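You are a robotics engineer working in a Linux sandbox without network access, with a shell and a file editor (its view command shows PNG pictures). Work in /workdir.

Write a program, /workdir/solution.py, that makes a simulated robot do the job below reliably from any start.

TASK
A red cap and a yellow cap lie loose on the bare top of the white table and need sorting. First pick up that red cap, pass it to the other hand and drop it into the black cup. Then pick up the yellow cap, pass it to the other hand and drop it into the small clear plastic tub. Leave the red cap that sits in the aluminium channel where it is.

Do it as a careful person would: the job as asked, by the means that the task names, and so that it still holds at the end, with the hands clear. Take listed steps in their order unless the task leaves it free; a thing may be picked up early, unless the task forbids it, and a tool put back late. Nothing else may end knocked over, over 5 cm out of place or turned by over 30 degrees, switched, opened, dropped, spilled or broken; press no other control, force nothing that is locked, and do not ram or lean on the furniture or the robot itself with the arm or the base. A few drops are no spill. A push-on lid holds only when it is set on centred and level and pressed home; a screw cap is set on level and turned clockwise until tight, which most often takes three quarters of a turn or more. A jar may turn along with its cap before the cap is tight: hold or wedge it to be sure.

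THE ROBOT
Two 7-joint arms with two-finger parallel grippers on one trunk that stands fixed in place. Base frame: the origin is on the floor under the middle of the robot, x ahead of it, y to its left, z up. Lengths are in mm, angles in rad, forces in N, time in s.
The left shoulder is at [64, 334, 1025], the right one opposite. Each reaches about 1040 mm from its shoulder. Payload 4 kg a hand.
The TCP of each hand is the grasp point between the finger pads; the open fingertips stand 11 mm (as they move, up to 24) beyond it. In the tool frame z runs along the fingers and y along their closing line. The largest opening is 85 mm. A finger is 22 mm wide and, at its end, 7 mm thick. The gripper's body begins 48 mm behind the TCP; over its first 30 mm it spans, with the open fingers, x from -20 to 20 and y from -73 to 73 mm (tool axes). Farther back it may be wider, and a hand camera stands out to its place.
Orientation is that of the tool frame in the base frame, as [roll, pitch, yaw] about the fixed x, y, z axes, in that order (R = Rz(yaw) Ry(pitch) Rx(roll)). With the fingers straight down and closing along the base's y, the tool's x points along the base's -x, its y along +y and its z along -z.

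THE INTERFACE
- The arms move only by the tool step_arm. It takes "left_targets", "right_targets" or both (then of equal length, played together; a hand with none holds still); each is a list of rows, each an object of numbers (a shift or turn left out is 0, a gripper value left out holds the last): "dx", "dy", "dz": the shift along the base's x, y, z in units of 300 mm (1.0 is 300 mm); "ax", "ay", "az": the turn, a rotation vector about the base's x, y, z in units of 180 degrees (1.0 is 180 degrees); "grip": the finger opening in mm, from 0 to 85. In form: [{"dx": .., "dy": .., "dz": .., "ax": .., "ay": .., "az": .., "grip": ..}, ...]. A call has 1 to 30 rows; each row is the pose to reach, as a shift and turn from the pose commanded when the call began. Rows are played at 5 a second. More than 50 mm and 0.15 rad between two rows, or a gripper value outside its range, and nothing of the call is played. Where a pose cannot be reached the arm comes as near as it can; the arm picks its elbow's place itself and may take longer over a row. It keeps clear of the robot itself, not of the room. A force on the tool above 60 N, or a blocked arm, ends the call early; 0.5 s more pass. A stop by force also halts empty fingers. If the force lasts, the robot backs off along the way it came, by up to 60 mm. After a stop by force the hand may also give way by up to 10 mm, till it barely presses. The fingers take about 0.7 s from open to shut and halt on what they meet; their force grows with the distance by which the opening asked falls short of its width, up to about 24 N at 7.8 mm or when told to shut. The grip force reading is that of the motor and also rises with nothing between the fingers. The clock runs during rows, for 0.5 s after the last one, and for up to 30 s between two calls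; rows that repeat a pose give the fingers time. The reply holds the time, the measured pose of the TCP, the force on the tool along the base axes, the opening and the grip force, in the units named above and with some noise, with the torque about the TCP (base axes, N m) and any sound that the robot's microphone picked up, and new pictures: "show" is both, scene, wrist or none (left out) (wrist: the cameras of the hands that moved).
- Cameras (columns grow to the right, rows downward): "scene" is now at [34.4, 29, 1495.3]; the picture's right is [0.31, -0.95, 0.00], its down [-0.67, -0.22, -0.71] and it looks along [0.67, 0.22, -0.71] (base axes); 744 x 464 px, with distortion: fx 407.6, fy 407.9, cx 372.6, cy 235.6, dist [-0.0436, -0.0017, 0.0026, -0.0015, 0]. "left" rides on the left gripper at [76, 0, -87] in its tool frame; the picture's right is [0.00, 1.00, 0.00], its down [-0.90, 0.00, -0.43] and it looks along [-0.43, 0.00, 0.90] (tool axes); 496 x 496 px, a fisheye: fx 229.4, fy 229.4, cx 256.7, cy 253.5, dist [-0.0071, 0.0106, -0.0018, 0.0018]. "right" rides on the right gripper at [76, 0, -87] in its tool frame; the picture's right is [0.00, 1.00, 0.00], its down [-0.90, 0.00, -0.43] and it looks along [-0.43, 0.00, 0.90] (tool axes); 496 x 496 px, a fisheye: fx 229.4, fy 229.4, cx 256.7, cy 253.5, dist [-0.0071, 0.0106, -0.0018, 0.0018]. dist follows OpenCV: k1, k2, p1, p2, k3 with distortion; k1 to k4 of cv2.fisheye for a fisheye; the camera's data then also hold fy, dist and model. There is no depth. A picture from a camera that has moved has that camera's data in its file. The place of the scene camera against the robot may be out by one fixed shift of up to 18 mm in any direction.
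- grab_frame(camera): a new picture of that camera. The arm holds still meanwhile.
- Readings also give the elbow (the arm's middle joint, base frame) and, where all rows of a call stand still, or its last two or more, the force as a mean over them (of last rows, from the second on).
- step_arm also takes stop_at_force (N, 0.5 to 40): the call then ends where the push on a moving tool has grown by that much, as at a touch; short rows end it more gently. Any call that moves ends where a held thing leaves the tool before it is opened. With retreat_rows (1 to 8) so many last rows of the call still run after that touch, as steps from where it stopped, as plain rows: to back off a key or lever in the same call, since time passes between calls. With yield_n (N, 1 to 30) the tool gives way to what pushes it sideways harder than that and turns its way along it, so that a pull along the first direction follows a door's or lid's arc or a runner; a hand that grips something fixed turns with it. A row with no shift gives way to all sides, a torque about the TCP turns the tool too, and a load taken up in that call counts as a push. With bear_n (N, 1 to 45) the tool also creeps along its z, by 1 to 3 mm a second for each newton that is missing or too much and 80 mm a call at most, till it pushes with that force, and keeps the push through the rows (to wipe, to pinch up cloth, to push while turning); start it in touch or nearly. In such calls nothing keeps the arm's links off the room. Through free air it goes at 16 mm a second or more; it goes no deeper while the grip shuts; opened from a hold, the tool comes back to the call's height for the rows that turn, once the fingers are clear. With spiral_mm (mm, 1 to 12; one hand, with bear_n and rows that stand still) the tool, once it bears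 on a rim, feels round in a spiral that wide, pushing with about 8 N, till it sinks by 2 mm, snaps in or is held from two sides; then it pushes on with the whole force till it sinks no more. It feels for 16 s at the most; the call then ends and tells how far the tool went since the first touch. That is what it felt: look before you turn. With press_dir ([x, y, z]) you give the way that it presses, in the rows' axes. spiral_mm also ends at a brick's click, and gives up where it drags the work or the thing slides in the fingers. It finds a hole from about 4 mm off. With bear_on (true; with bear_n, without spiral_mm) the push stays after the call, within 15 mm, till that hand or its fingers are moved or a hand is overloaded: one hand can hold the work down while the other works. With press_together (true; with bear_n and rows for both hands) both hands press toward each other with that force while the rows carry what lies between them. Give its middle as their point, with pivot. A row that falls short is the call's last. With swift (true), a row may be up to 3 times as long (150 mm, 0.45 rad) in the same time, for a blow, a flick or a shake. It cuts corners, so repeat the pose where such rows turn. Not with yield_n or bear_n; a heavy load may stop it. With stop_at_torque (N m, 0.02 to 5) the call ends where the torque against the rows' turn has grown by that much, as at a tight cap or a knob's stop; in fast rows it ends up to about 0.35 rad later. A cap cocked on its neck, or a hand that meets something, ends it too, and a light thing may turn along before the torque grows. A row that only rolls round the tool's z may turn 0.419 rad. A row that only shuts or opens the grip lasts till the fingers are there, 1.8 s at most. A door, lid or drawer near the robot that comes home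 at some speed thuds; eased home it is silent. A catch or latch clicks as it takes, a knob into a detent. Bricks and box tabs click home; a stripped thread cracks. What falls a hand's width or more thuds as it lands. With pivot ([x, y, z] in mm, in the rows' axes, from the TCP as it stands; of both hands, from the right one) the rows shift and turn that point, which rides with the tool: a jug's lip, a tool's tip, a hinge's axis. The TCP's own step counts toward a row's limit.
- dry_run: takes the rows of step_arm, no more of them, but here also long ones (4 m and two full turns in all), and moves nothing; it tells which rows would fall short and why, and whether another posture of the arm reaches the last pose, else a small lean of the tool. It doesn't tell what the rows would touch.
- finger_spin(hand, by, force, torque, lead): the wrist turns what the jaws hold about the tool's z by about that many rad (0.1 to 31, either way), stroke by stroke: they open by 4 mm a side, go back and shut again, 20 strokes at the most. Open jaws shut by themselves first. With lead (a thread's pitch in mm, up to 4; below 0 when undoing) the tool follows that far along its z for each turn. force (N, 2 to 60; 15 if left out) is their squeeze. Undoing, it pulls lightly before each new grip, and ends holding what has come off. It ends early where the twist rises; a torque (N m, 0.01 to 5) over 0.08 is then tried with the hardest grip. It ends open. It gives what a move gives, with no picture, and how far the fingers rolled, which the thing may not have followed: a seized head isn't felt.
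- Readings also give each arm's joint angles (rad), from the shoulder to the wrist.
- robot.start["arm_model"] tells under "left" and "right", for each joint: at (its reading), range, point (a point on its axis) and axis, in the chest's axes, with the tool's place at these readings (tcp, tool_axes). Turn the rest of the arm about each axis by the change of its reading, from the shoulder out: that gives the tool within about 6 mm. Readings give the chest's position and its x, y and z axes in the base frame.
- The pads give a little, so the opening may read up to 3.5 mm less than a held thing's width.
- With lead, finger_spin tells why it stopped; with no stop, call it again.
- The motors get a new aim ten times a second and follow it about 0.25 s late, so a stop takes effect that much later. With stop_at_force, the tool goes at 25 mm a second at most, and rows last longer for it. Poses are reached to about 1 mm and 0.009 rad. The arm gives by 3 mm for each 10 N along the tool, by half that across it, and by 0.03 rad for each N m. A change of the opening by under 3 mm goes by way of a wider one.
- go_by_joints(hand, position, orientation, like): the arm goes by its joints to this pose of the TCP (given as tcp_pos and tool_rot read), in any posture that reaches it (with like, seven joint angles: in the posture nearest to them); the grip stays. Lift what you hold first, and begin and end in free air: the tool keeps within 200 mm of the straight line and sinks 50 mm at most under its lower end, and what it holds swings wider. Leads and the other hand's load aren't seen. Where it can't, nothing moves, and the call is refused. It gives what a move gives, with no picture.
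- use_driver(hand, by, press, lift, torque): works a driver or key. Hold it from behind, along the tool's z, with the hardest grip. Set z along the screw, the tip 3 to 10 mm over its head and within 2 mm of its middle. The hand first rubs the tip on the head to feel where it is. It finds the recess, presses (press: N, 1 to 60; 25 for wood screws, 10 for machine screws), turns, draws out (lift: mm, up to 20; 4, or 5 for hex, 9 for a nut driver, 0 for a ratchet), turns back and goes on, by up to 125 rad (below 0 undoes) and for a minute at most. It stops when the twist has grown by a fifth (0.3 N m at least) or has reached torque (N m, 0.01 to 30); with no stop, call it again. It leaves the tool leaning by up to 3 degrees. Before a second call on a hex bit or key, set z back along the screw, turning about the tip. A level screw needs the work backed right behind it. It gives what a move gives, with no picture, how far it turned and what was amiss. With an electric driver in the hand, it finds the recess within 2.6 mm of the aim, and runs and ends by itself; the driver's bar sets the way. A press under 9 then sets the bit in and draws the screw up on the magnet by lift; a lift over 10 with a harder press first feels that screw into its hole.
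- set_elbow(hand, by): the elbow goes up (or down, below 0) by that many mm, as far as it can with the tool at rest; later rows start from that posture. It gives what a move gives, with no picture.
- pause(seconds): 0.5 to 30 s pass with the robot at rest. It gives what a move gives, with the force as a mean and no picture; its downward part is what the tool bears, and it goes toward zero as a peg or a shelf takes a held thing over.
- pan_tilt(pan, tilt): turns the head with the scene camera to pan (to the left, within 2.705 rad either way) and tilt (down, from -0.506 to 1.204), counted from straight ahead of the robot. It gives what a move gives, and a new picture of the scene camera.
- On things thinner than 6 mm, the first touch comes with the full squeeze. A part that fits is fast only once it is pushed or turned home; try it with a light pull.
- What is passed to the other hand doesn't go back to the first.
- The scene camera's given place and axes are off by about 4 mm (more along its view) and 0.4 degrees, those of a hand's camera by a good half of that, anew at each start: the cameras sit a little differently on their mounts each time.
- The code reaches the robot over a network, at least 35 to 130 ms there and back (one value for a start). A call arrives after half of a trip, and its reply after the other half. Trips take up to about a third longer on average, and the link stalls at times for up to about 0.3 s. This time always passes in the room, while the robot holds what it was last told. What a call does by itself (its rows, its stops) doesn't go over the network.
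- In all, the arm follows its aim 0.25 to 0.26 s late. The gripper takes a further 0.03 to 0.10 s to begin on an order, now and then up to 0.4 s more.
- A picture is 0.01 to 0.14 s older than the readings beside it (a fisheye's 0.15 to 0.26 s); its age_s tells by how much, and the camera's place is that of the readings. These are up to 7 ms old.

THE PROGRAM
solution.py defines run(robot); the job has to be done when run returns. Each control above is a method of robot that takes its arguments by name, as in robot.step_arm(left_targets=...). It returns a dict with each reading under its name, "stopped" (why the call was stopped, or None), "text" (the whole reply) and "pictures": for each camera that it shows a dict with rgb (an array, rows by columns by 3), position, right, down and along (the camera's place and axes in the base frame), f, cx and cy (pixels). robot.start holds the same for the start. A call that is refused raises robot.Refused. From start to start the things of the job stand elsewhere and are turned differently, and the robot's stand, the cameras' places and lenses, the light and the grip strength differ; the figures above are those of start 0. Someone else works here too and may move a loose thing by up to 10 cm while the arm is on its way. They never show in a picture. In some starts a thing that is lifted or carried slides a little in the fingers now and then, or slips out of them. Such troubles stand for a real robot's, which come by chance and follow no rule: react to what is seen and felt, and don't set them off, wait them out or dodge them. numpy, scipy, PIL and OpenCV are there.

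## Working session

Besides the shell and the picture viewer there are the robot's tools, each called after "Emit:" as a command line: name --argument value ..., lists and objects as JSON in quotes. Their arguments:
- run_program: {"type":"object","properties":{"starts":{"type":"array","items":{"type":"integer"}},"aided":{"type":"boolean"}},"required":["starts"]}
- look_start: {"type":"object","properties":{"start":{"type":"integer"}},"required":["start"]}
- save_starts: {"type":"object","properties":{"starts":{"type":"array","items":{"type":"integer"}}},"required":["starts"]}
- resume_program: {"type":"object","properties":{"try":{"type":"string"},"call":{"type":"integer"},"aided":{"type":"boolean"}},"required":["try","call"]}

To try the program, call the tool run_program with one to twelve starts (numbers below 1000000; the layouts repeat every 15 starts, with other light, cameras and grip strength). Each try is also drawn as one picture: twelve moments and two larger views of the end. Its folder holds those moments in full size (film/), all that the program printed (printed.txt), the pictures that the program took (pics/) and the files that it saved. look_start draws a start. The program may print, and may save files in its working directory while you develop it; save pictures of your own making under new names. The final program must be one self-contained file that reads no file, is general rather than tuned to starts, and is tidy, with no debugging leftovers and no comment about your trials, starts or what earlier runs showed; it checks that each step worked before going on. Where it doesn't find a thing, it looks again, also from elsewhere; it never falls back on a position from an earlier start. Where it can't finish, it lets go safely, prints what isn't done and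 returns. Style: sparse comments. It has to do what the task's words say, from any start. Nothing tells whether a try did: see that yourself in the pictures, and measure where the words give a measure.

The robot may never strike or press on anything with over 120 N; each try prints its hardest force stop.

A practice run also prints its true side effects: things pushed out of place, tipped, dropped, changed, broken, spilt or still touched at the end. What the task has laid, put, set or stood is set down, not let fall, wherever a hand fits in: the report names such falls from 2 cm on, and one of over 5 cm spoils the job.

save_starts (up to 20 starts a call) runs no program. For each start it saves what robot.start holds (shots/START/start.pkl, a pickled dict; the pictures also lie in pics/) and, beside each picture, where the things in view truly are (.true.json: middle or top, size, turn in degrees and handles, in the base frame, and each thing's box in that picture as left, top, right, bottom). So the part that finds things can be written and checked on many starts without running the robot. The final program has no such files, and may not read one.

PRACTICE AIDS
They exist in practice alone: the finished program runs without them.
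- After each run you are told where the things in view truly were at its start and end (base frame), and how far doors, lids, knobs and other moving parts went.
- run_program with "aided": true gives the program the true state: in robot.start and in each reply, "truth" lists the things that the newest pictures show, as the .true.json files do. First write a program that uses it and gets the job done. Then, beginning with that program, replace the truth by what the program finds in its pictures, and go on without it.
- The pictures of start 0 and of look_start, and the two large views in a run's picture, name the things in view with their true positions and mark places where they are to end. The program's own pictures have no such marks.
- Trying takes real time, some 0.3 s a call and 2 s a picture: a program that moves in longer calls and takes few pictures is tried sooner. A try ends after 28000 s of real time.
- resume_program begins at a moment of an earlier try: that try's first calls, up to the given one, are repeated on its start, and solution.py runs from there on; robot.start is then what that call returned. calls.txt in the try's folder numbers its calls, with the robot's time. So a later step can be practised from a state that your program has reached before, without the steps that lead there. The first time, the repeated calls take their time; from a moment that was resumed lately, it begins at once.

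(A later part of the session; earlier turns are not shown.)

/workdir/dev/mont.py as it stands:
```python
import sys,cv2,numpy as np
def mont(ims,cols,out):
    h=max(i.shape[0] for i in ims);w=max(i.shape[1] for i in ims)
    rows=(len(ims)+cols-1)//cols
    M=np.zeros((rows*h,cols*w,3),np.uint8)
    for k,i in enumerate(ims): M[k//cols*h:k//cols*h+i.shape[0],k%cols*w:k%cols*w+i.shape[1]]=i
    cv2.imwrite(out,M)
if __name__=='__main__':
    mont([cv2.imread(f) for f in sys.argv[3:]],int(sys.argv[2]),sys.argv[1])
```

View /tmp/a.png

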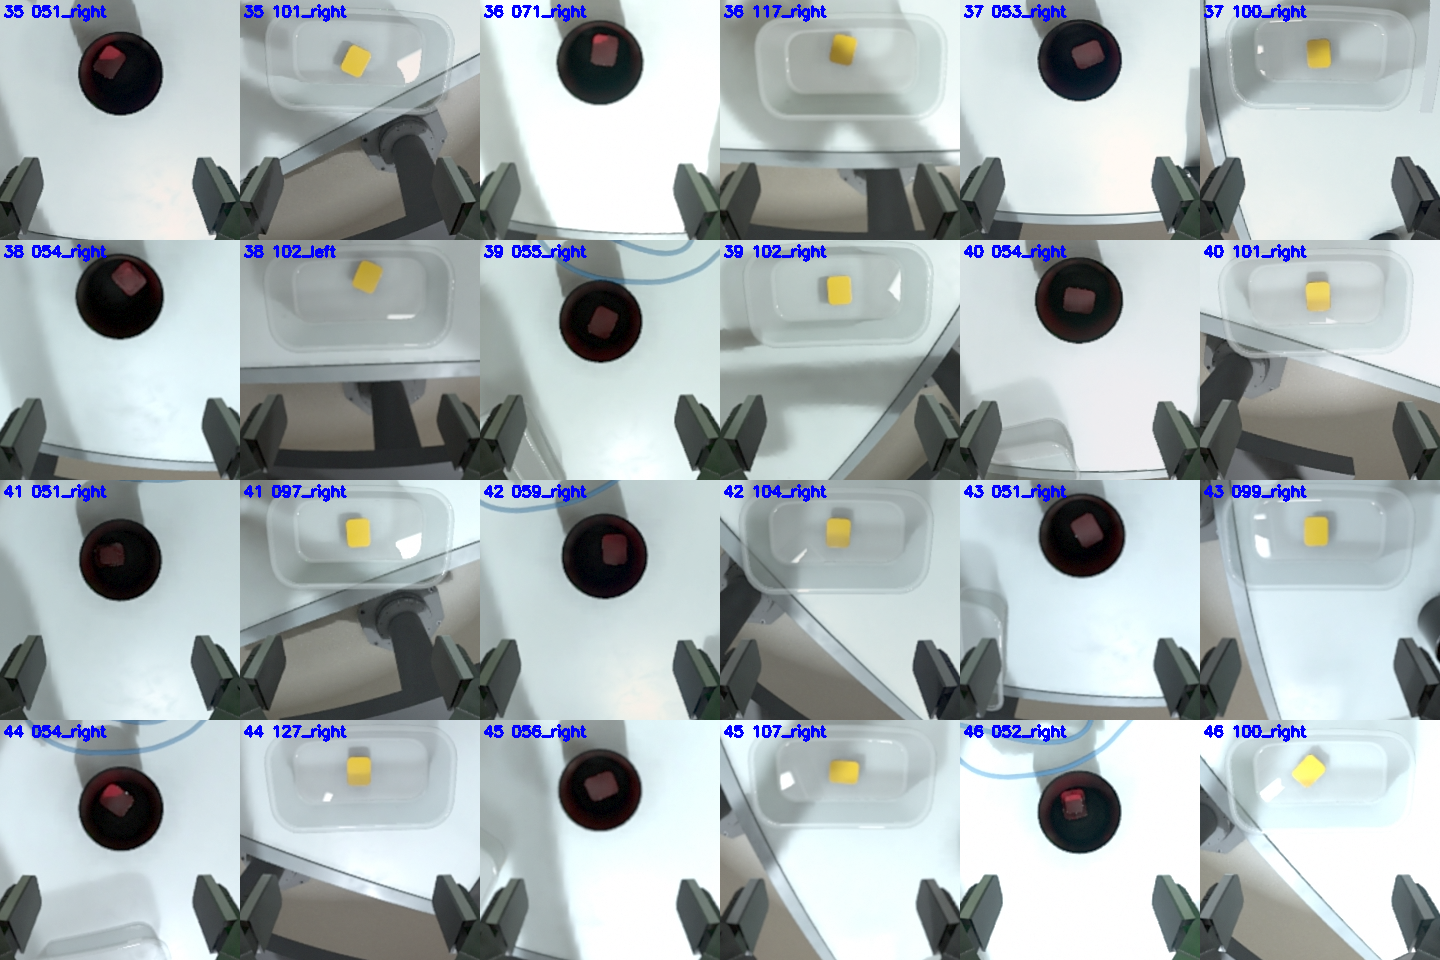

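Emit:
run_program --starts '[47,48,49,50,51,52,53,54,55,56,57,58]'

```text
start 47: the program ran to its end; ended at 153 s after 78 calls; force stops 0; side effects: none; picture: runs/021_start47/film.png
truly, at the start (base frame, mm): red plastic cap middle [613.0, 85.0, 855.0], turned 159.0 degrees; sorting cup middle [767.0, -219.0, 882.0], turned -147.0 degrees; yellow plastic cap middle [521.0, 80.0, 855.0], turned -167.0 degrees; spare parts box middle [590.0, -194.0, 880.0], turned -69.0 degrees; clear tape strip middle [757.0, 62.0, 850.0], turned -90.0 degrees
truly, at the end (base frame, mm): sorting cup middle [767.0, -219.0, 882.0], turned -147.0 degrees; yellow plastic cap middle [590.0, -197.0, 859.0], turned 112.0 degrees; spare parts box middle [590.0, -194.0, 880.0], turned -69.0 degrees; sensor cable middle [670.0, -643.0, 838.0]
truly, parts that move: vacuum regulator knob turns from -60 (shut) to 60 (open) degrees: -0 at the start, -0 to -0 on the way, -0 at the end; top right table drawer slides from 0 (shut) to 380 (open) mm: 0 at the start, 0 to 0 on the way, 0 at the end

start 48: the program ran to its end; ended at 164 s after 86 calls; force stops 0; side effects: none; picture: runs/021_start48/film.png
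truly, at the start (base frame, mm): red plastic cap middle [646.0, 375.0, 855.0], turned 114.0 degrees; sorting cup middle [757.0, -281.0, 882.0], turned 74.0 degrees; yellow plastic cap middle [661.0, 119.0, 855.0], turned -8.0 degrees; spare parts box middle [548.0, 93.0, 880.0], turned 101.0 degrees; clear tape strip middle [757.0, 62.0, 850.0], turned -90.0 degrees
truly, at the end (base frame, mm): red plastic cap middle [760.0, -267.0, 859.0], turned 174.0 degrees; sorting cup middle [757.0, -281.0, 882.0], turned 74.0 degrees; yellow plastic cap middle [547.0, 95.0, 859.0], turned -80.0 degrees; spare parts box middle [548.0, 93.0, 880.0], turned 101.0 degrees; sensor cable middle [670.0, -643.0, 838.0]
truly, parts that move: top left table drawer slides from 0 (shut) to 380 (open) mm: 0 at the start, 0 to 0 on the way, 0 at the end; vacuum regulator knob turns from -60 (shut) to 60 (open) degrees: -0 at the start, -0 to -0 on the way, -0 at the end; top right table drawer slides from 0 (shut) to 380 (open) mm: 0 at the start, 0 to 0 on the way, 0 at the end

start 49: the program ran to its end; ended at 162 s after 84 calls; force stops 0; side effects: none; picture: runs/021_start49/film.png
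truly, at the start (base frame, mm): red plastic cap middle [633.0, 302.0, 855.0], turned -159.0 degrees; sorting cup middle [862.0, -202.0, 882.0], turned -23.0 degrees; yellow plastic cap middle [752.0, 191.0, 855.0], turned 13.0 degrees; spare parts box middle [680.0, 26.0, 880.0], turned -141.0 degrees
truly, at the end (base frame, mm): sorting cup middle [862.0, -202.0, 882.0], turned -23.0 degrees; yellow plastic cap middle [724.0, 39.0, 859.0], turned 125.0 degrees; spare parts box middle [680.0, 26.0, 880.0], turned -141.0 degrees
truly, parts that move: top left table drawer slides from 0 (shut) to 380 (open) mm: 0 at the start, 0 to 0 on the way, 0 at the end; pen release button slides from 0 (shut) to 2 (open) mm: -0 at the start, -0 to -0 on the way, -0 at the end; vacuum regulator knob turns from -60 (shut) to 60 (open) degrees: -0 at the start, -0 to -0 on the way, -0 at the end; top right table drawer slides from 0 (shut) to 380 (open) mm: 0 at the start, 0 to 0 on the way, 0 at the end

start 50: the program ran to its end; ended at 160 s after 82 calls; force stops 0; side effects: none; picture: runs/021_start50/film.png
truly, at the start (base frame, mm): red plastic cap middle [665.0, 297.0, 855.0], turned 175.0 degrees; sorting cup middle [799.0, -264.0, 882.0], turned 95.0 degrees; yellow plastic cap middle [604.0, 123.0, 855.0], turned -69.0 degrees; spare parts box middle [611.0, -69.0, 880.0], turned -122.0 degrees
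truly, at the end (base frame, mm): sorting cup middle [799.0, -264.0, 882.0], turned 95.0 degrees; yellow plastic cap middle [612.0, -70.0, 859.0], turned -33.0 degrees; spare parts box middle [611.0, -69.0, 880.0], turned -122.0 degrees
truly, parts that move: top left table drawer slides from 0 (shut) to 380 (open) mm: 0 at the start, 0 to 0 on the way, 0 at the end; vacuum regulator knob turns from -60 (shut) to 60 (open) degrees: -0 at the start, -0 to -0 on the way, -0 at the end; top right table drawer slides from 0 (shut) to 380 (open) mm: 0 at the start, 0 to 0 on the way, 0 at the end

start 51: the program ran to its end; ended at 159 s after 85 calls; force stops 0; side effects: none; picture: runs/021_start51/film.png
truly, at the start (base frame, mm): red plastic cap middle [552.0, 411.0, 855.0], turned 34.0 degrees; sorting cup middle [762.0, -261.0, 882.0], turned 156.0 degrees; yellow plastic cap middle [689.0, 126.0, 855.0], turned 80.0 degrees; spare parts box middle [603.0, 128.0, 880.0], turned 90.0 degrees
truly, at the end (base frame, mm): sorting cup middle [762.0, -261.0, 882.0], turned 156.0 degrees; yellow plastic cap middle [610.0, 140.0, 859.0], turned 178.0 degrees; spare parts box middle [603.0, 128.0, 880.0], turned 90.0 degrees; sensor cable middle [670.0, -643.0, 838.0]
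truly, parts that move: top left table drawer slides from 0 (shut) to 380 (open) mm: 0 at the start, 0 to 0 on the way, 0 at the end; vacuum regulator knob turns from -60 (shut) to 60 (open) degrees: -0 at the start, -0 to -0 on the way, -0 at the end; top right table drawer slides from 0 (shut) to 380 (open) mm: 0 at the start, 0 to 0 on the way, 0 at the end; pen release button slides from 0 (shut) to 2 (open) mm: -0 at the start, -0 to -0 on the way, -0 at the end

start 52: the program ran to its end; ended at 154 s after 79 calls; force stops 0; side effects: none; picture: runs/021_start52/film.png
truly, at the start (base frame, mm): red plastic cap middle [707.0, 274.0, 855.0], turned -88.0 degrees; sorting cup middle [742.0, -332.0, 882.0], turned 15.0 degrees; yellow plastic cap middle [519.0, 157.0, 855.0], turned -127.0 degrees; spare parts box middle [625.0, 0.0, 880.0], turned 179.0 degrees; clear tape strip middle [757.0, 12.0, 850.0], turned -90.0 degrees
truly, at the end (base frame, mm): red plastic cap middle [745.0, -328.0, 859.0], turned 6.0 degrees; sorting cup middle [742.0, -332.0, 882.0], turned 15.0 degrees; yellow plastic cap middle [622.0, 3.0, 859.0], turned 90.0 degrees; spare parts box middle [625.0, 0.0, 880.0], turned 179.0 degrees
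truly, parts that move: top left table drawer slides from 0 (shut) to 380 (open) mm: 0 at the start, 0 to 0 on the way, 0 at the end; pen release button slides from 0 (shut) to 2 (open) mm: -0 at the start, -0 to -0 on the way, -0 at the end; vacuum regulator knob turns from -60 (shut) to 60 (open) degrees: -0 at the start, -0 to -0 on the way, -0 at the end; top right table drawer slides from 0 (shut) to 380 (open) mm: 0 at the start, 0 to 0 on the way, 0 at the end

start 53: the program ran to its end; ended at 227 s after 123 calls; force stops 0; side effects: none; picture: runs/021_start53/film.png
truly, at the start (base frame, mm): red plastic cap middle [694.0, 79.0, 855.0], turned -175.0 degrees; sorting cup middle [736.0, -202.0, 882.0], turned -133.0 degrees; yellow plastic cap middle [521.0, -17.0, 855.0], turned -134.0 degrees; spare parts box middle [583.0, 116.0, 880.0], turned 90.0 degrees
truly, at the end (base frame, mm): sorting cup middle [736.0, -202.0, 882.0], turned -133.0 degrees; yellow plastic cap middle [605.0, 184.0, 859.0], turned -172.0 degrees; spare parts box middle [595.0, 208.0, 880.0], turned 89.0 degrees; sensor cable middle [670.0, -643.0, 838.0]
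truly, parts that move: pen release button slides from 0 (shut) to 2 (open) mm: -0 at the start, -0 to -0 on the way, -0 at the end; vacuum regulator knob turns from -60 (shut) to 60 (open) degrees: -0 at the start, -0 to -0 on the way, -0 at the end; top right table drawer slides from 0 (shut) to 380 (open) mm: 0 at the start, 0 to 0 on the way, 0 at the end; top left table drawer slides from 0 (shut) to 380 (open) mm: 0 at the start, 0 to 0 on the way, 0 at the end
Setback with the red cap: the cap slipped out of the fingers.
Setback with the red cap: the cap slipped out of the fingers.

start 54: the program ran to its end; ended at 156 s after 83 calls; force stops 0; side effects: none; picture: runs/021_start54/film.png
truly, at the start (base frame, mm): red plastic cap middle [634.0, 399.0, 855.0], turned -29.0 degrees; sorting cup middle [816.0, -186.0, 882.0], turned -63.0 degrees; yellow plastic cap middle [749.0, 232.0, 855.0], turned -130.0 degrees; spare parts box middle [631.0, -122.0, 880.0], turned 30.0 degrees
truly, at the end (base frame, mm): sorting cup middle [816.0, -186.0, 882.0], turned -63.0 degrees; yellow plastic cap middle [644.0, -118.0, 859.0], turned -62.0 degrees; spare parts box middle [631.0, -122.0, 880.0], turned 30.0 degrees; sensor cable middle [670.0, -643.0, 838.0]
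truly, parts that move: top left table drawer slides from 0 (shut) to 380 (open) mm: 0 at the start, 0 to 0 on the way, 0 at the end; pen release button slides from 0 (shut) to 2 (open) mm: -0 at the start, -0 to -0 on the way, -0 at the end; vacuum regulator knob turns from -60 (shut) to 60 (open) degrees: -0 at the start, -0 to -0 on the way, -0 at the end; top right table drawer slides from 0 (shut) to 380 (open) mm: 0 at the start, 0 to 0 on the way, 0 at the end

start 55: the program ran to its end; ended at 215 s after 112 calls; force stops 0; side effects: none; picture: runs/021_start55/film.png
truly, at the start (base frame, mm): red plastic cap middle [742.0, 135.0, 855.0], turned 168.0 degrees; sorting cup middle [763.0, -306.0, 882.0], turned -46.0 degrees; yellow plastic cap middle [591.0, 265.0, 855.0], turned -46.0 degrees; spare parts box middle [553.0, -234.0, 880.0], turned 110.0 degrees
truly, at the end (base frame, mm): sorting cup middle [763.0, -306.0, 882.0], turned -46.0 degrees; yellow plastic cap middle [591.0, 265.0, 855.0], turned -46.0 degrees; spare parts box middle [553.0, -234.0, 880.0], turned 110.0 degrees
truly, parts that move: pen release button slides from 0 (shut) to 2 (open) mm: -0 at the start, -0 to -0 on the way, -0 at the end; top left table drawer slides from 0 (shut) to 380 (open) mm: 0 at the start, 0 to 0 on the way, 0 at the end; vacuum regulator knob turns from -60 (shut) to 60 (open) degrees: -0 at the start, -0 to -0 on the way, -0 at the end; top right table drawer slides from 0 (shut) to 380 (open) mm: 0 at the start, 0 to 0 on the way, 0 at the end
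Setback with the red cap: the cap slipped out of the fingers.
Setback with the red cap: the cap slipped out of the fingers.
Setback with the red cap: the right camera does not find the red cap.
Stopping: the red cap is not to be found on the table.
Not done: the red cap has not been passed over and dropped into the black cup.
Not done: the yellow cap has not been passed over and dropped into the clear tub.

start 56: the program ran to its end; ended at 154 s after 80 calls; force stops 0; side effects: none; picture: runs/021_start56/film.png
truly, at the start (base frame, mm): red plastic cap middle [604.0, 271.0, 855.0], turned -122.0 degrees; sorting cup middle [820.0, -198.0, 882.0], turned -44.0 degrees; yellow plastic cap middle [720.0, 305.0, 855.0], turned 57.0 degrees; spare parts box middle [604.0, 6.0, 880.0], turned -112.0 degrees
truly, at the end (base frame, mm): sorting cup middle [820.0, -198.0, 882.0], turned -44.0 degrees; yellow plastic cap middle [605.0, 3.0, 859.0], turned 162.0 degrees; spare parts box middle [604.0, 6.0, 880.0], turned -112.0 degrees
truly, parts that move: top left table drawer slides from 0 (shut) to 380 (open) mm: 0 at the start, 0 to 0 on the way, 0 at the end; vacuum regulator knob turns from -60 (shut) to 60 (open) degrees: -0 at the start, -0 to -0 on the way, -0 at the end; top right table drawer slides from 0 (shut) to 380 (open) mm: 0 at the start, 0 to 0 on the way, 0 at the end; pen release button slides from 0 (shut) to 2 (open) mm: -0 at the start, -0 to -0 on the way, -0 at the end

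start 57: the program ran to its end; ended at 165 s after 85 calls; force stops 0; side effects: none; picture: runs/021_start57/film.png
truly, at the start (base frame, mm): red plastic cap middle [581.0, 121.0, 855.0], turned 158.0 degrees; sorting cup middle [817.0, -278.0, 882.0], turned 137.0 degrees; yellow plastic cap middle [606.0, 238.0, 855.0], turned 163.0 degrees; spare parts box middle [582.0, -6.0, 880.0], turned -40.0 degrees
truly, at the end (base frame, mm): sorting cup middle [817.0, -278.0, 882.0], turned 137.0 degrees; yellow plastic cap middle [584.0, -6.0, 859.0], turned -125.0 degrees; spare parts box middle [582.0, -6.0, 880.0], turned -40.0 degrees; sensor cable middle [670.0, -643.0, 838.0]
truly, parts that move: vacuum regulator knob turns from -60 (shut) to 60 (open) degrees: -0 at the start, -0 to -0 on the way, -0 at the end; top right table drawer slides from 0 (shut) to 380 (open) mm: 0 at the start, 0 to 0 on the way, 0 at the end; top left table drawer slides from 0 (shut) to 380 (open) mm: 0 at the start, 0 to 0 on the way, 0 at the end

start 58: the program ran to its end; ended at 156 s after 81 calls; force stops 0; side effects: none; picture: runs/021_start58/film.png
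truly, at the start (base frame, mm): red plastic cap middle [530.0, 325.0, 855.0], turned 112.0 degrees; sorting cup middle [737.0, -253.0, 882.0], turned -135.0 degrees; yellow plastic cap middle [496.0, 5.0, 858.0], turned -142.0 degrees; spare parts box middle [585.0, -137.0, 880.0], turned -4.0 degrees
truly, at the end (base frame, mm): sorting cup middle [737.0, -253.0, 882.0], turned -135.0 degrees; yellow plastic cap middle [613.0, -157.0, 859.0], turned 92.0 degrees; spare parts box middle [585.0, -137.0, 880.0], turned -4.0 degrees
truly, parts that move: top left table drawer slides from 0 (shut) to 380 (open) mm: 0 at the start, 0 to 0 on the way, 0 at the end; vacuum regulator knob turns from -60 (shut) to 60 (open) degrees: -0 at the start, -0 to -0 on the way, -0 at the end; top right table drawer slides from 0 (shut) to 380 (open) mm: 0 at the start, 0 to 0 on the way, 0 at the end
```

View /workdir/runs/021_start55/film.png

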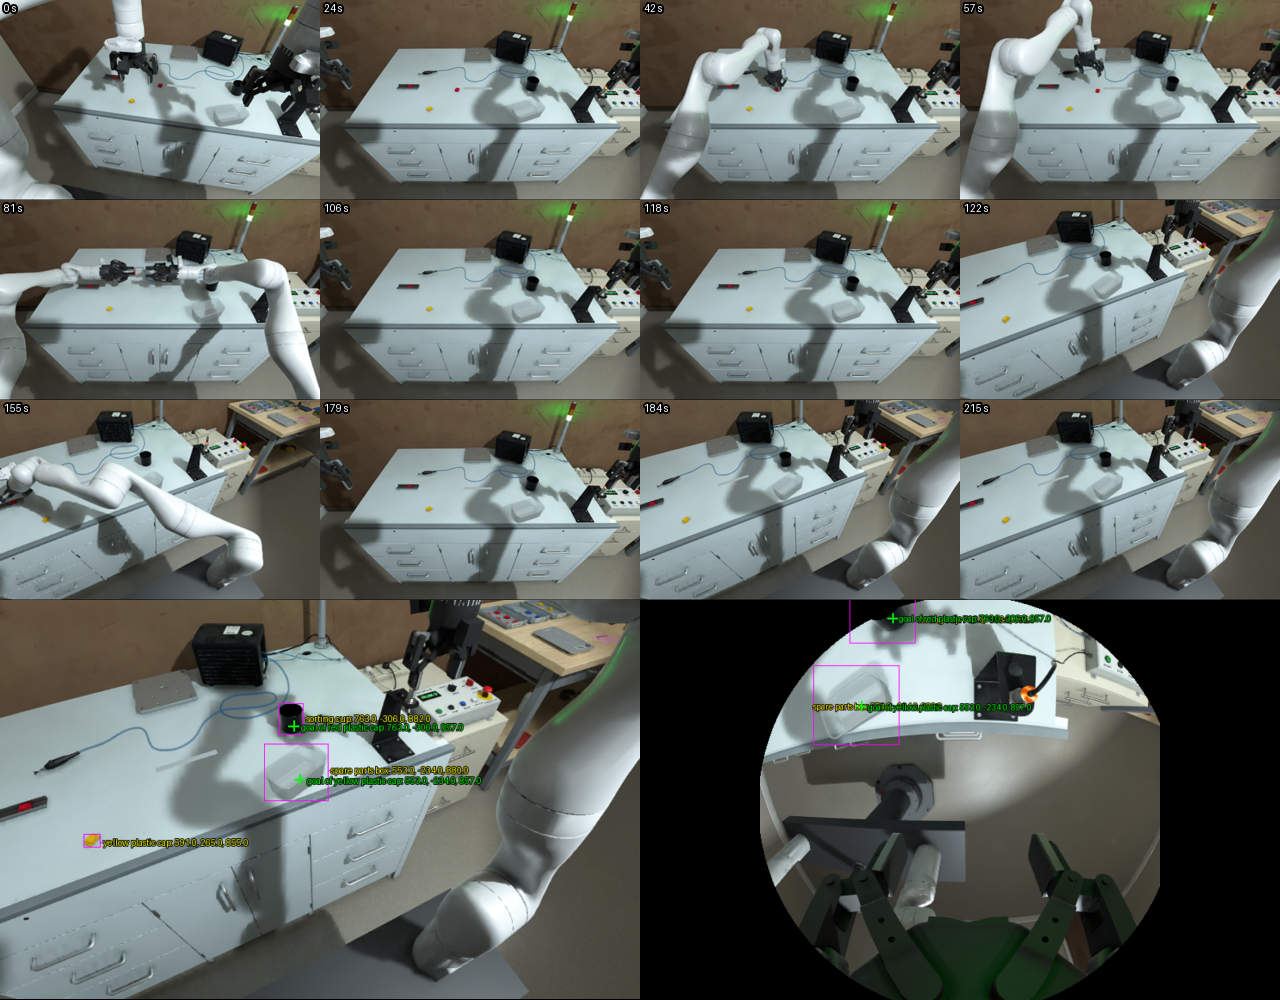

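```bash
cd /workdir; cat runs/021_start55/calls.txt | cut -c1-220; ls runs/021_start55/pics/*.png
```

```text
1 5.8 s step_arm
2 15.1 s go_by_joints
3 22.9 s go_by_joints
4 24.1 s pan_tilt
5 24.2 s grab_frame
6 29.8 s step_arm
7 29.9 s grab_frame
8 31.6 s step_arm
9 31.7 s grab_frame
10 35.1 s step_arm
11 35.2 s grab_frame
12 38.6 s step_arm
13 39.8 s step_arm
14 41.6 s step_arm
15 44.1 s step_arm
16 45.9 s step_arm
17 50.2 s step_arm
18 51.3 s pan_tilt
19 51.4 s grab_frame
20 57.0 s step_arm
21 57.1 s grab_frame
22 58.7 s step_arm
23 58.8 s grab_frame
24 62.4 s step_arm
25 62.5 s grab_frame
26 65.7 s step_arm
27 66.9 s step_arm
28 68.7 s step_arm
29 70.8 s step_arm
30 72.8 s step_arm
31 74.8 s step_arm
32 77.2 s step_arm
33 79.5 s set_elbow
34 81.0 s set_elbow
35 81.1 s grab_frame
36 82.7 s step_arm
37 83.7 s step_arm
38 85.9 s step_arm
39 87.7 s step_arm
40 89.6 s step_arm
41 91.0 s step_arm
42 93.9 s step_arm
43 97.2 s step_arm
44 99.2 s step_arm
45 101.0 s step_arm
46 103.5 s step_arm
47 106.4 s step_arm
48 107.5 s pan_tilt
49 107.6 s grab_frame
50 112.6 s step_arm
51 112.7 s grab_frame
52 116.4 s step_arm
53 117.4 s pan_tilt
54 117.5 s grab_frame
55 120.2 s pan_tilt
56 120.2 s grab_frame
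57 122.0 s pan_tilt
58 122.1 s grab_frame
59 125.0 s step_arm
60 125.1 s grab_frame
61 127.7 s step_arm
62 127.8 s grab_frame
63 130.6 s step_arm
64 130.7 s grab_frame
65 133.1 s step_arm
66 133.2 s grab_frame
67 137.6 s step_arm
68 140.4 s step_arm
69 140.5 s grab_frame
70 143.1 s step_arm
71 143.2 s grab_frame
72 147.0 s step_arm
73 150.8 s step_arm
74 155.0 s step_arm
75 155.1 s grab_frame
76 156.3 s step_arm
77 156.4 s grab_frame
78 158.1 s step_arm
79 158.1 s grab_frame
80 159.8 s step_arm
81 159.8 s grab_frame
82 163.8 s step_arm
83 168.0 s step_arm
84 169.4 s pan_tilt
85 169.5 s grab_frame
86 174.4 s step_arm
87 174.4 s grab_frame
88 178.1 s step_arm
89 179.2 s pan_tilt
90 179.3 s grab_frame
91 181.9 s pan_tilt
92 182.0 s grab_frame
93 183.8 s pan_tilt
94 183.9 s grab_frame
95 186.8 s step_arm
96 186.9 s grab_frame
97 189.5 s step_arm
98 189.6 s grab_frame
99 192.4 s step_arm
100 192.5 s grab_frame
101 194.9 s step_arm
102 195.0 s grab_frame
103 199.4 s step_arm
104 202.2 s step_arm
105 202.3 s grab_frame
106 204.9 s step_arm
107 204.9 s grab_frame
108 207.8 s step_arm
109 207.8 s grab_frame
110 210.3 s step_arm
111 210.4 s grab_frame
112 214.8 s step_arm
runs/021_start55/pics/000_left.png
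runs/021_start55/pics/000_right.png
runs/021_start55/pics/000_scene.png
runs/021_start55/pics/007_scene.png
runs/021_start55/pics/008_scene.png
runs/021_start55/pics/011_left.png
runs/021_start55/pics/013_left.png
runs/021_start55/pics/016_left.png
runs/021_start55/pics/025_scene.png
runs/021_start55/pics/026_scene.png
runs/021_start55/pics/029_left.png
runs/021_start55/pics/031_left.png
runs/021_start55/pics/034_left.png
runs/021_start55/pics/047_right.png
runs/021_start55/pics/064_scene.png
runs/021_start55/pics/065_scene.png
runs/021_start55/pics/067_right.png
runs/021_start55/pics/070_scene.png
runs/021_start55/pics/071_scene.png
runs/021_start55/pics/072_scene.png
runs/021_start55/pics/073_scene.png
runs/021_start55/pics/074_scene.png
runs/021_start55/pics/075_scene.png
runs/021_start55/pics/077_left.png
runs/021_start55/pics/079_left.png
runs/021_start55/pics/082_left.png
runs/021_start55/pics/084_left.png
runs/021_start55/pics/088_right.png
runs/021_start55/pics/090_right.png
runs/021_start55/pics/096_right.png
runs/021_start55/pics/098_right.png
runs/021_start55/pics/100_right.png
runs/021_start55/pics/102_right.png
runs/021_start55/pics/106_scene.png
runs/021_start55/pics/107_scene.png
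runs/021_start55/pics/109_right.png
runs/021_start55/pics/111_scene.png
runs/021_start55/pics/112_scene.png
runs/021_start55/pics/113_scene.png
runs/021_start55/pics/114_scene.png
runs/021_start55/pics/115_scene.png
runs/021_start55/pics/116_scene.png
runs/021_start55/pics/118_left.png
runs/021_start55/pics/120_left.png
runs/021_start55/pics/122_left.png
runs/021_start55/pics/125_left.png
runs/021_start55/pics/128_right.png
runs/021_start55/pics/130_right.png
runs/021_start55/pics/133_right.png
runs/021_start55/pics/135_right.png
```

```bash
cd /workdir; sed -n 330,565p solution.py
```

```text
    else:
        shape = {"cup": (CUP_RADIUS + 1,) * 3, "channel": CHANNEL}.get(name, CAP)
        rings = [(shape, height) for height in heights]
    return np.vstack([at_height(thing.xy + turned(outline(shape, 12)[0], thing.yaw), TABLE + height)
                      for shape, height in rings])


def outside_tub(tub, xy):
    """How far places lie outside the tub's rim; below 0 inside it."""
    return (np.abs(turned(xy - tub.xy, -tub.yaw)) - TUB[:2]).max(-1)


def spin(axis, degrees):
    return Rotation.from_rotvec(np.radians(degrees) * np.asarray(axis)).as_matrix()


def rotation_vector(start, end):
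    return Rotation.from_matrix(end @ start.T).as_rotvec()


def pointing_down(yaw):
    return spin(UP, yaw) @ np.diag([1.0, -1.0, -1.0])


def finger_length(opening):
    """How far the fingertips stand beyond the TCP."""
    return np.sqrt(57.15 ** 2 - (opening / 2 - 6.2) ** 2) - 33.15


def shifted(pose, offset):
    return Pose(pose.position + offset, pose.axes)


def raised(pose, height):
    """A downward pose, drawn back along the fingers until it is this much higher."""
    return shifted(pose, height * pose.axes[:, 2] / pose.axes[2, 2])


def to_wrist(hand, pose):
    return pose.position - WRIST * pose.axes[:, 2] - SHOULDER[hand]


def in_reach(hand, pose):
    return np.linalg.norm(to_wrist(hand, pose)) < REACH


def bearing(hand, xy):
    x, y = xy[:2] - SHOULDER[hand][:2]
    return np.degrees(np.arctan2(y, x))


def reaching(hand, point, tool_point, yaw=None, least_lean=0):
    """The most upright pose that brings a point of the tool to a point of the room."""
    heading = bearing(hand, point)
    yaw = heading if yaw is None else heading + wrap(yaw - heading, 180)
    for lean in range(least_lean, 62, 2):
        axes = spin(at_height(unit(heading - 90), 0), lean) @ pointing_down(yaw)
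        pose = Pose(point - axes @ tool_point, axes)
        if in_reach(hand, shifted(pose, 25 * UP)):
            return pose
    raise Setback(f"the {hand} hand cannot reach that far")


def clearances(points, tips, axes, opening):
    """The least distance from these points to each part of the hand, from the pads back to the camera."""
    half = opening / 2
    centres = np.array([[0, 0, -5], [0, 0, -24], [0, 0, -42], [0, 0, -58], [0, 0, -170], [75, 0, -140]])
    sizes = np.array([[11, half + 8, 5], [11, half + 13, 14], [14, half + 28, 4],
                      [20, half + 35, 13], [40, 70, 100], [25, 25, 52]])
    beyond = np.abs(((points - tips) @ axes)[:, None] - centres) - sizes
    distances = np.linalg.norm(np.maximum(beyond, 0), axis=2) + np.minimum(beyond.max(2), 0)
    return distances.min(0, initial=np.inf)


def plan_grasp(hand, cap, floor, obstacles, bumps, failed):
    """The plainest grasp across the cap's flange that leaves room round the hand."""
    heading = bearing(hand, cap.xy)
    options = []
    quarters = (1, 3) if cap.on_edge else range(4)
    for quarter, skew, lean, margin in product(quarters, range(-36, 46, 9), range(-20, 56, 4), (18, 11)):
        yaw = cap.yaw + 90 * quarter + skew
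        twist = abs(wrap(yaw - heading))
        span, other = (30, 24) if quarter % 2 else (24, 30)
        opening = min(np.abs(unit(skew)) @ [span, other], 35) + margin
        axes = pointing_down(yaw) @ spin([0, 1, 0], lean)
        ahead = np.sign(lean) * np.clip(abs(lean) / 3 - 5, 0, 7)
        tips = at_height(cap.xy + ahead * unit(yaw), floor + 11 * abs(np.sin(np.radians(lean))))
        pose = Pose(tips - finger_length(opening) * axes[:, 2], axes)
        if twist < 115 and in_reach(hand, pose) and in_reach(hand, raised(pose, 60)):
            again = sum(gap(xy, cap.xy) < 15 and abs(wrap(yaw - old, 180)) < 15 for xy, old in failed)
            cost = abs(lean) + 2.2 * abs(skew) + twist / 8 + 10 * (span < other) + 18 - margin + 50 * again
            options.append((cost, tips, Grasp(pose, yaw, lean, span, opening)))
    if not options:
        raise Setback(f"the {hand} hand cannot reach the cap")
    best, least = None, np.inf
    for cost, tips, grasp in sorted(options, key=lambda option: option[0]):
        if cost > least:
            break
        for points, wanted, weight in ((obstacles, 8, 4), (bumps, 2, 6)):
            room = clearances(points, tips, grasp.pose.axes, grasp.opening)
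            cost += weight * (np.maximum(wanted - room, 0) + np.maximum(-room, 0)).sum()
        if cost < least:
            best, least = grasp, cost
    return best


class Arms:
    """Checked moves of the two hands."""

    def __init__(self, robot):
        self.robot = robot
        self.state = robot.start
        self.holder = None

    def call(self, control, **arguments):
        try:
            self.state = getattr(self.robot, control)(**arguments)
        except self.robot.Refused as refusal:
            raise Setback(f"{control} was refused: {refusal}") from refusal
        if self.holder and self.opening(self.holder) < EMPTY:
            self.holder = None
            raise Setback("the cap slipped out of the fingers")
        return self.state["stopped"]

    def look(self, camera):
        return View(self.robot.grab_frame(camera=camera)["pictures"][camera])

    def opening(self, hand):
        return self.state[f"{hand}_gripper_width"]

    def pose(self, hand):
        return Pose(np.array(self.state[f"{hand}_tcp_pos"], float),
                    Rotation.from_euler("xyz", self.state[f"{hand}_tool_rot"]).as_matrix())

    def grip(self, hand, opening):
        self.call("step_arm", **{f"{hand}_targets": [{"grip": float(opening)}] * 4})

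    def move(self, goals, step=30, rest=2, touch=None, opening=None):
        """Go straight to the goals. With touch (N), tell whether the tool met something."""
        starts = {hand: self.pose(hand) for hand in goals}
        changes = {hand: (goal.position - starts[hand].position, rotation_vector(starts[hand].axes, goal.axes))
                   for hand, goal in goals.items()}
        count = max(max(np.linalg.norm(shift) / step, np.linalg.norm(turn) / 0.11) for shift, turn in changes.values())
        count = min(int(count) + 1, 30 - rest)
        arguments = {"stop_at_force": touch} if touch else {}
        for hand, (shift, turn) in changes.items():
            rows = arguments[f"{hand}_targets"] = []
            for part in np.minimum(np.arange(1, count + rest + 1) / count, 1):
                axes = Rotation.from_rotvec(part * turn).as_matrix() @ starts[hand].axes
                arm = to_wrist(hand, Pose(starts[hand].position + part * shift, axes))
                excess = arm * max(0, 1 - (REACH + 8) / np.linalg.norm(arm))
                values = np.r_[(part * shift - excess) / 300, part * turn / np.pi]
                rows.append(dict(zip(("dx", "dy", "dz", "ax", "ay", "az"), values.tolist())))
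                if opening and hand != self.holder:
                    rows[-1]["grip"] = float(opening)
        stopped = self.call("step_arm", **arguments)
        if stopped and touch:
            return True
        if stopped or any(gap(self.pose(hand).position, goal.position) > 25 for hand, goal in goals.items()):
            raise Setback(stopped or "a hand fell short of its goal")
        return False

    def settle(self, hand, goal):
        for _ in range(3):
            if gap(self.pose(hand).position, goal.position) < 1.3:
                break
            self.move({hand: goal}, step=8, rest=1)

    def route(self, hand, goal):
        """The swing of the fingers and the roll about them that lead to a goal without winding the wrist up."""
        start = self.pose(hand)
        normal = np.cross(start.axes[:, 2], goal.axes[:, 2])
        sine = np.linalg.norm(normal) + 1e-9
        swing = np.degrees(np.arctan2(sine, start.axes[:, 2] @ goal.axes[:, 2]))
        rest = (spin(normal / sine, swing) @ start.axes).T @ goal.axes
        wound = SIDE[hand] * np.degrees(self.state[f"{hand}_joint angles"][6])
        roll = wrap(wound + np.degrees(np.arctan2(rest[1, 0], rest[0, 0]))) - wound

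        def waypoint(part):
            return Pose(start.position + part * (goal.position - start.position),
                        spin(normal / sine, part * swing) @ start.axes @ spin(UP, part * roll))

        return waypoint, np.hypot(swing, roll)

    def travel(self, goals, opening=None):
        """Go through free air in legs, with the elbows kept high."""
        routes = {hand: self.route(hand, goal) for hand, goal in goals.items()}
        legs = int(max(angle for _, angle in routes.values()) / 50) + 1
        for leg in range(1, legs + 1):
            self.move({hand: waypoint(leg / legs) for hand, (waypoint, _) in routes.items()},
                      rest=2 * (leg == legs), opening=opening)
            for hand in goals:
                self.raise_elbow(hand)

    def raise_elbow(self, hand):
        line = to_wrist(hand, self.pose(hand))
        line /= np.linalg.norm(line)
        upper = self.state[f"{hand}_elbow"] - SHOULDER[hand]
        out = upper - (upper @ line) * line
        headroom = np.linalg.norm(out) * np.linalg.norm(line[:2]) - out[2]
        if headroom > 25:
            self.call("set_elbow", hand=hand, by=float(headroom - 5))

    def withdraw(self, hand, distance):
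        pose = self.pose(hand)
        self.move({hand: shifted(pose, -distance * pose.axes[:, 2])}, step=20, rest=0)

    def reset_posture(self, hand, position):
        self.call("go_by_joints", hand=hand, position=[float(value) for value in position],
                  orientation=[np.pi, 0.0, 0.0], like=POSTURE)

    def park(self, *hands):
        """Right any wrist that has flipped over, and take the empty hands out of the way."""
        for hand in hands:
            twist, bend = self.state[f"{hand}_joint angles"][4:6]
            if bend < 0 or abs(twist) > 2.5:
                pose = self.pose(hand)
                self.move({hand: Pose(at_height(pose.position[:2], PARK[hand][2]), pose.axes)})
                self.reset_posture(hand, (620, 220 * SIDE[hand], PARK[hand][2]))
        away = [hand for hand in hands if hand != self.holder and gap(self.pose(hand).position, PARK[hand]) > 20]
        if away:
            self.travel({hand: Pose(PARK[hand], pointing_down(0)) for hand in away}, opening=85)

    def unwind(self):
        self.move({hand: Pose(PARK[hand], self.pose(hand).axes) for hand in SIDE}, step=40, rest=0)
        for hand in SIDE:
            self.reset_posture(hand, PARK[hand])


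class Sorter:
    """The job, with what is known so far of the table."""

    def __init__(self, robot):
        self.arms = Arms(robot)
        self.places = {}
        self.failed = []
```

```bash
cd /workdir/runs/021_start55/pics; python3 ../../../dev/mont.py /tmp/a.png 3 047_right.png 067_right.png 109_right.png 088_right.png 090_right.png 096_right.png; python3 ../../../dev/mont.py /tmp/b.png 2 065_scene.png 071_scene.png 073_scene.png 075_scene.png; ls ../film
```

```text
00_0s.png
01_24s.png
02_42s.png
03_57s.png
04_81s.png
05_106s.png
06_118s.png
07_122s.png
08_155s.png
09_179s.png
10_184s.png
11_215s.png
```

View /tmp/a.png

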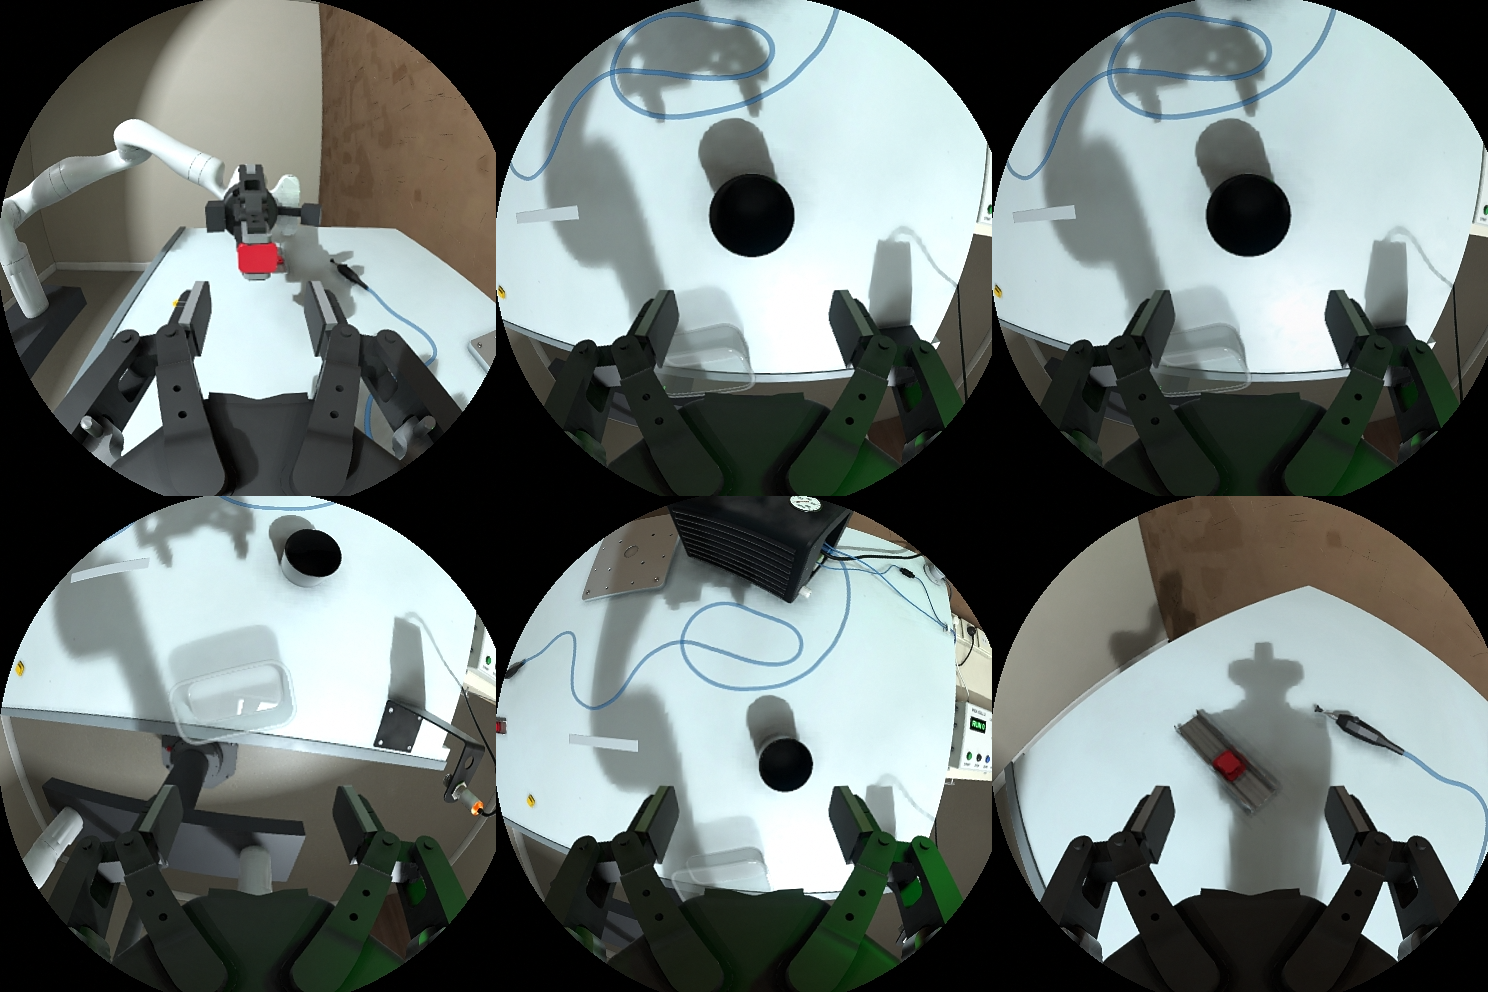

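View /tmp/b.png

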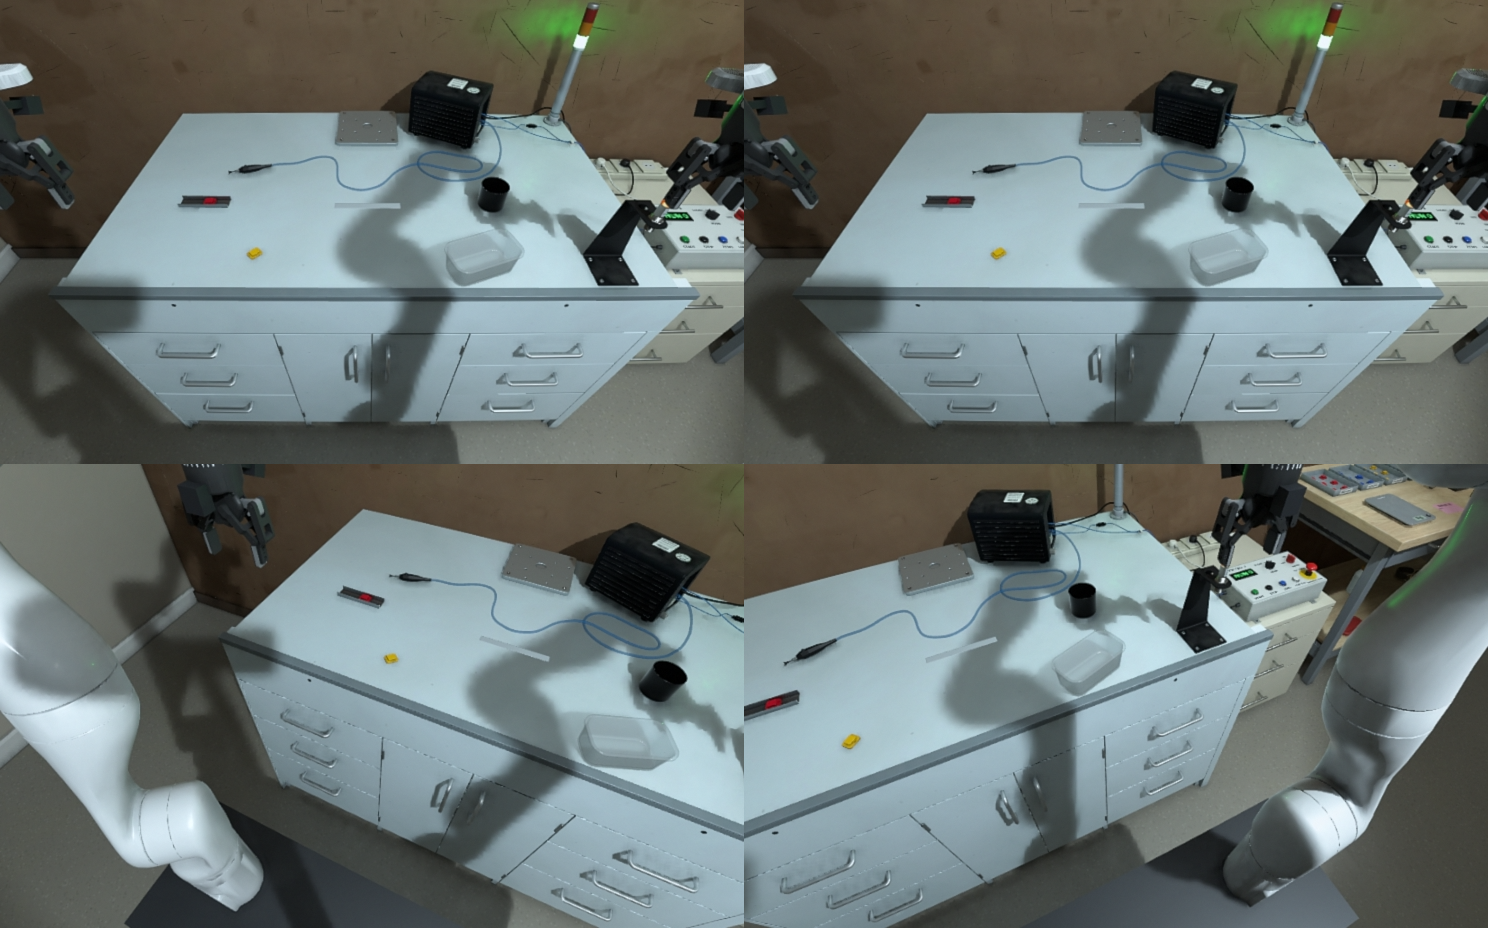

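```bash
cd /workdir/runs/021_start55/pics; python3 - <<'E'
import cv2,sys,glob
sys.path.insert(0,'/workdir/dev')
from mont import mont
ims=[]
for f in ['088_right.png','128_right.png']:
    im=cv2.imread(f)[200:330,110:270]; im=(255*(im/255.)**0.6).astype('uint8'); ims.append(cv2.resize(im,None,fx=4,fy=4,interpolation=cv2.INTER_CUBIC))
for f in ['077_left.png','084_left.png']:
    ims.append(cv2.imread(f))
mont(ims,2,'/tmp/a.png')
E
cd /workdir; cat dev/wrap.py; ls dev; ls runs/021_start55
```

```text
# ---- dev wrapper ----
import pickle, builtins, sys, traceback
_log=open('log.txt','w'); _pics=[]
def _p(*a): builtins.print(*a,file=_log,flush=True)
def print(*a): builtins.print(*a); _p('##',*a)
def _where():
    f=sys._getframe(2); n=[]
    while f and f.f_code.co_name not in('sort','run'):
        if f.f_code.co_name not in('call','<lambda>','w','look'): n.append(f.f_code.co_name)
        f=f.f_back
    return '/'.join(n[::-1])
class _Proxy:
    def __init__(s,r): s.r=r; s.start=r.start; s.Refused=r.Refused; s.st=r.start; s.n=0
    def __getattr__(s,name):
        def w(**k):
            tag=_where(); s.n+=1
            k=_fault(s,name,tag,k) or k
            rep=getattr(s.r,name)(**k)
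            if name=='grab_frame':
                c=k['camera']; p=dict(rep['pictures'][c]); p['png']=cv2.imencode('.png',p.pop('rgb'))[1]
                _pics.append(dict(cam=c,tag=tag,pic=p,st={a:b for a,b in s.st.items() if a not in('pictures','text')},truth={}))
                _p(s.n,'pic',len(_pics)-1,c,tag)
            else:
                s.st=rep
                hs=[h for h in SIDE if h+'_targets' in k or k.get('hand')==h]
                heard=[l for l in rep['text'].split('\n') if l.startswith('heard')]
                for h in hs: _p(s.n,rep['clock'],tag,name[:3] if name!='step_arm' else '',h[0],np.round(rep[h+'_tcp_pos'],1).tolist(),'F',np.round(rep[h+'_contact_force']).astype(int).tolist(),'w',rep[h+'_gripper_width'],np.round(rep[h+'_joint angles'],1).tolist(),'el',np.round(rep[h+'_elbow']).astype(int).tolist(),*heard,(rep['stopped'] or '')[:70])
            return rep
        return w
def _trace(owner,name,fmt):
    g=owner if isinstance(owner,dict) else None
    f=g[name] if g else getattr(owner,name)
    def w(*a,**k):
        r=f(*a,**k); _p('   >',name,fmt(a,r)); return r
    if g: g[name]=w
    else: setattr(owner,name,w)
_t=lambda t: None if t is None else (np.round(t.xy,1).tolist(),round(t.yaw),round(t.score,2))+("EDGE",)*t.on_edge
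_trace(Sorter,'spot',lambda a,r:(a[2],_t(r)))
_trace(globals(),'plan_grasp',lambda a,r:(round(r.yaw),r.lean,r.span,round(r.opening),'ledge',len(a[4]),'skew',round(wrap(r.yaw-a[1].yaw,90)),'room',clearances(a[3],r.pose.position+finger_length(r.opening)*r.pose.axes[:,2],r.pose.axes,r.opening).clip(None,99).round().astype(int).tolist()))
_trace(globals(),'lies_in',lambda a,r:r)
_cs=cap_shapes
def cap_shapes(v,c,o,ax,*a):
    r=_cs(v,c,o,ax,*a)
    if ax[2,2]<.5: _p('   > in hand',[_t(t) for t in r[:3]])
    return r
def _fault(s,name,tag,k): return None
_run=run
def run(robot):
    try: _run(_Proxy(robot))
    except Exception: _p(traceback.format_exc()); raise
    finally: pickle.dump(_pics,open('log.pkl','wb'))
base.py
build.sh
check.py
check2.py
check3.py
crop.py
e1.py
e2.py
e3.py
e4.py
e5.py
ev.py
ev_cont.py
ev_edge.py
mont.py
p1.py
part1.py
part1_v1.bak
part2.py
part2_v1.bak
show.py
stress.py
sum.py
tub.py
view.py
wrap.py
wrist.py
calls.txt
film
film.png
pics
printed.txt
solution.py
```

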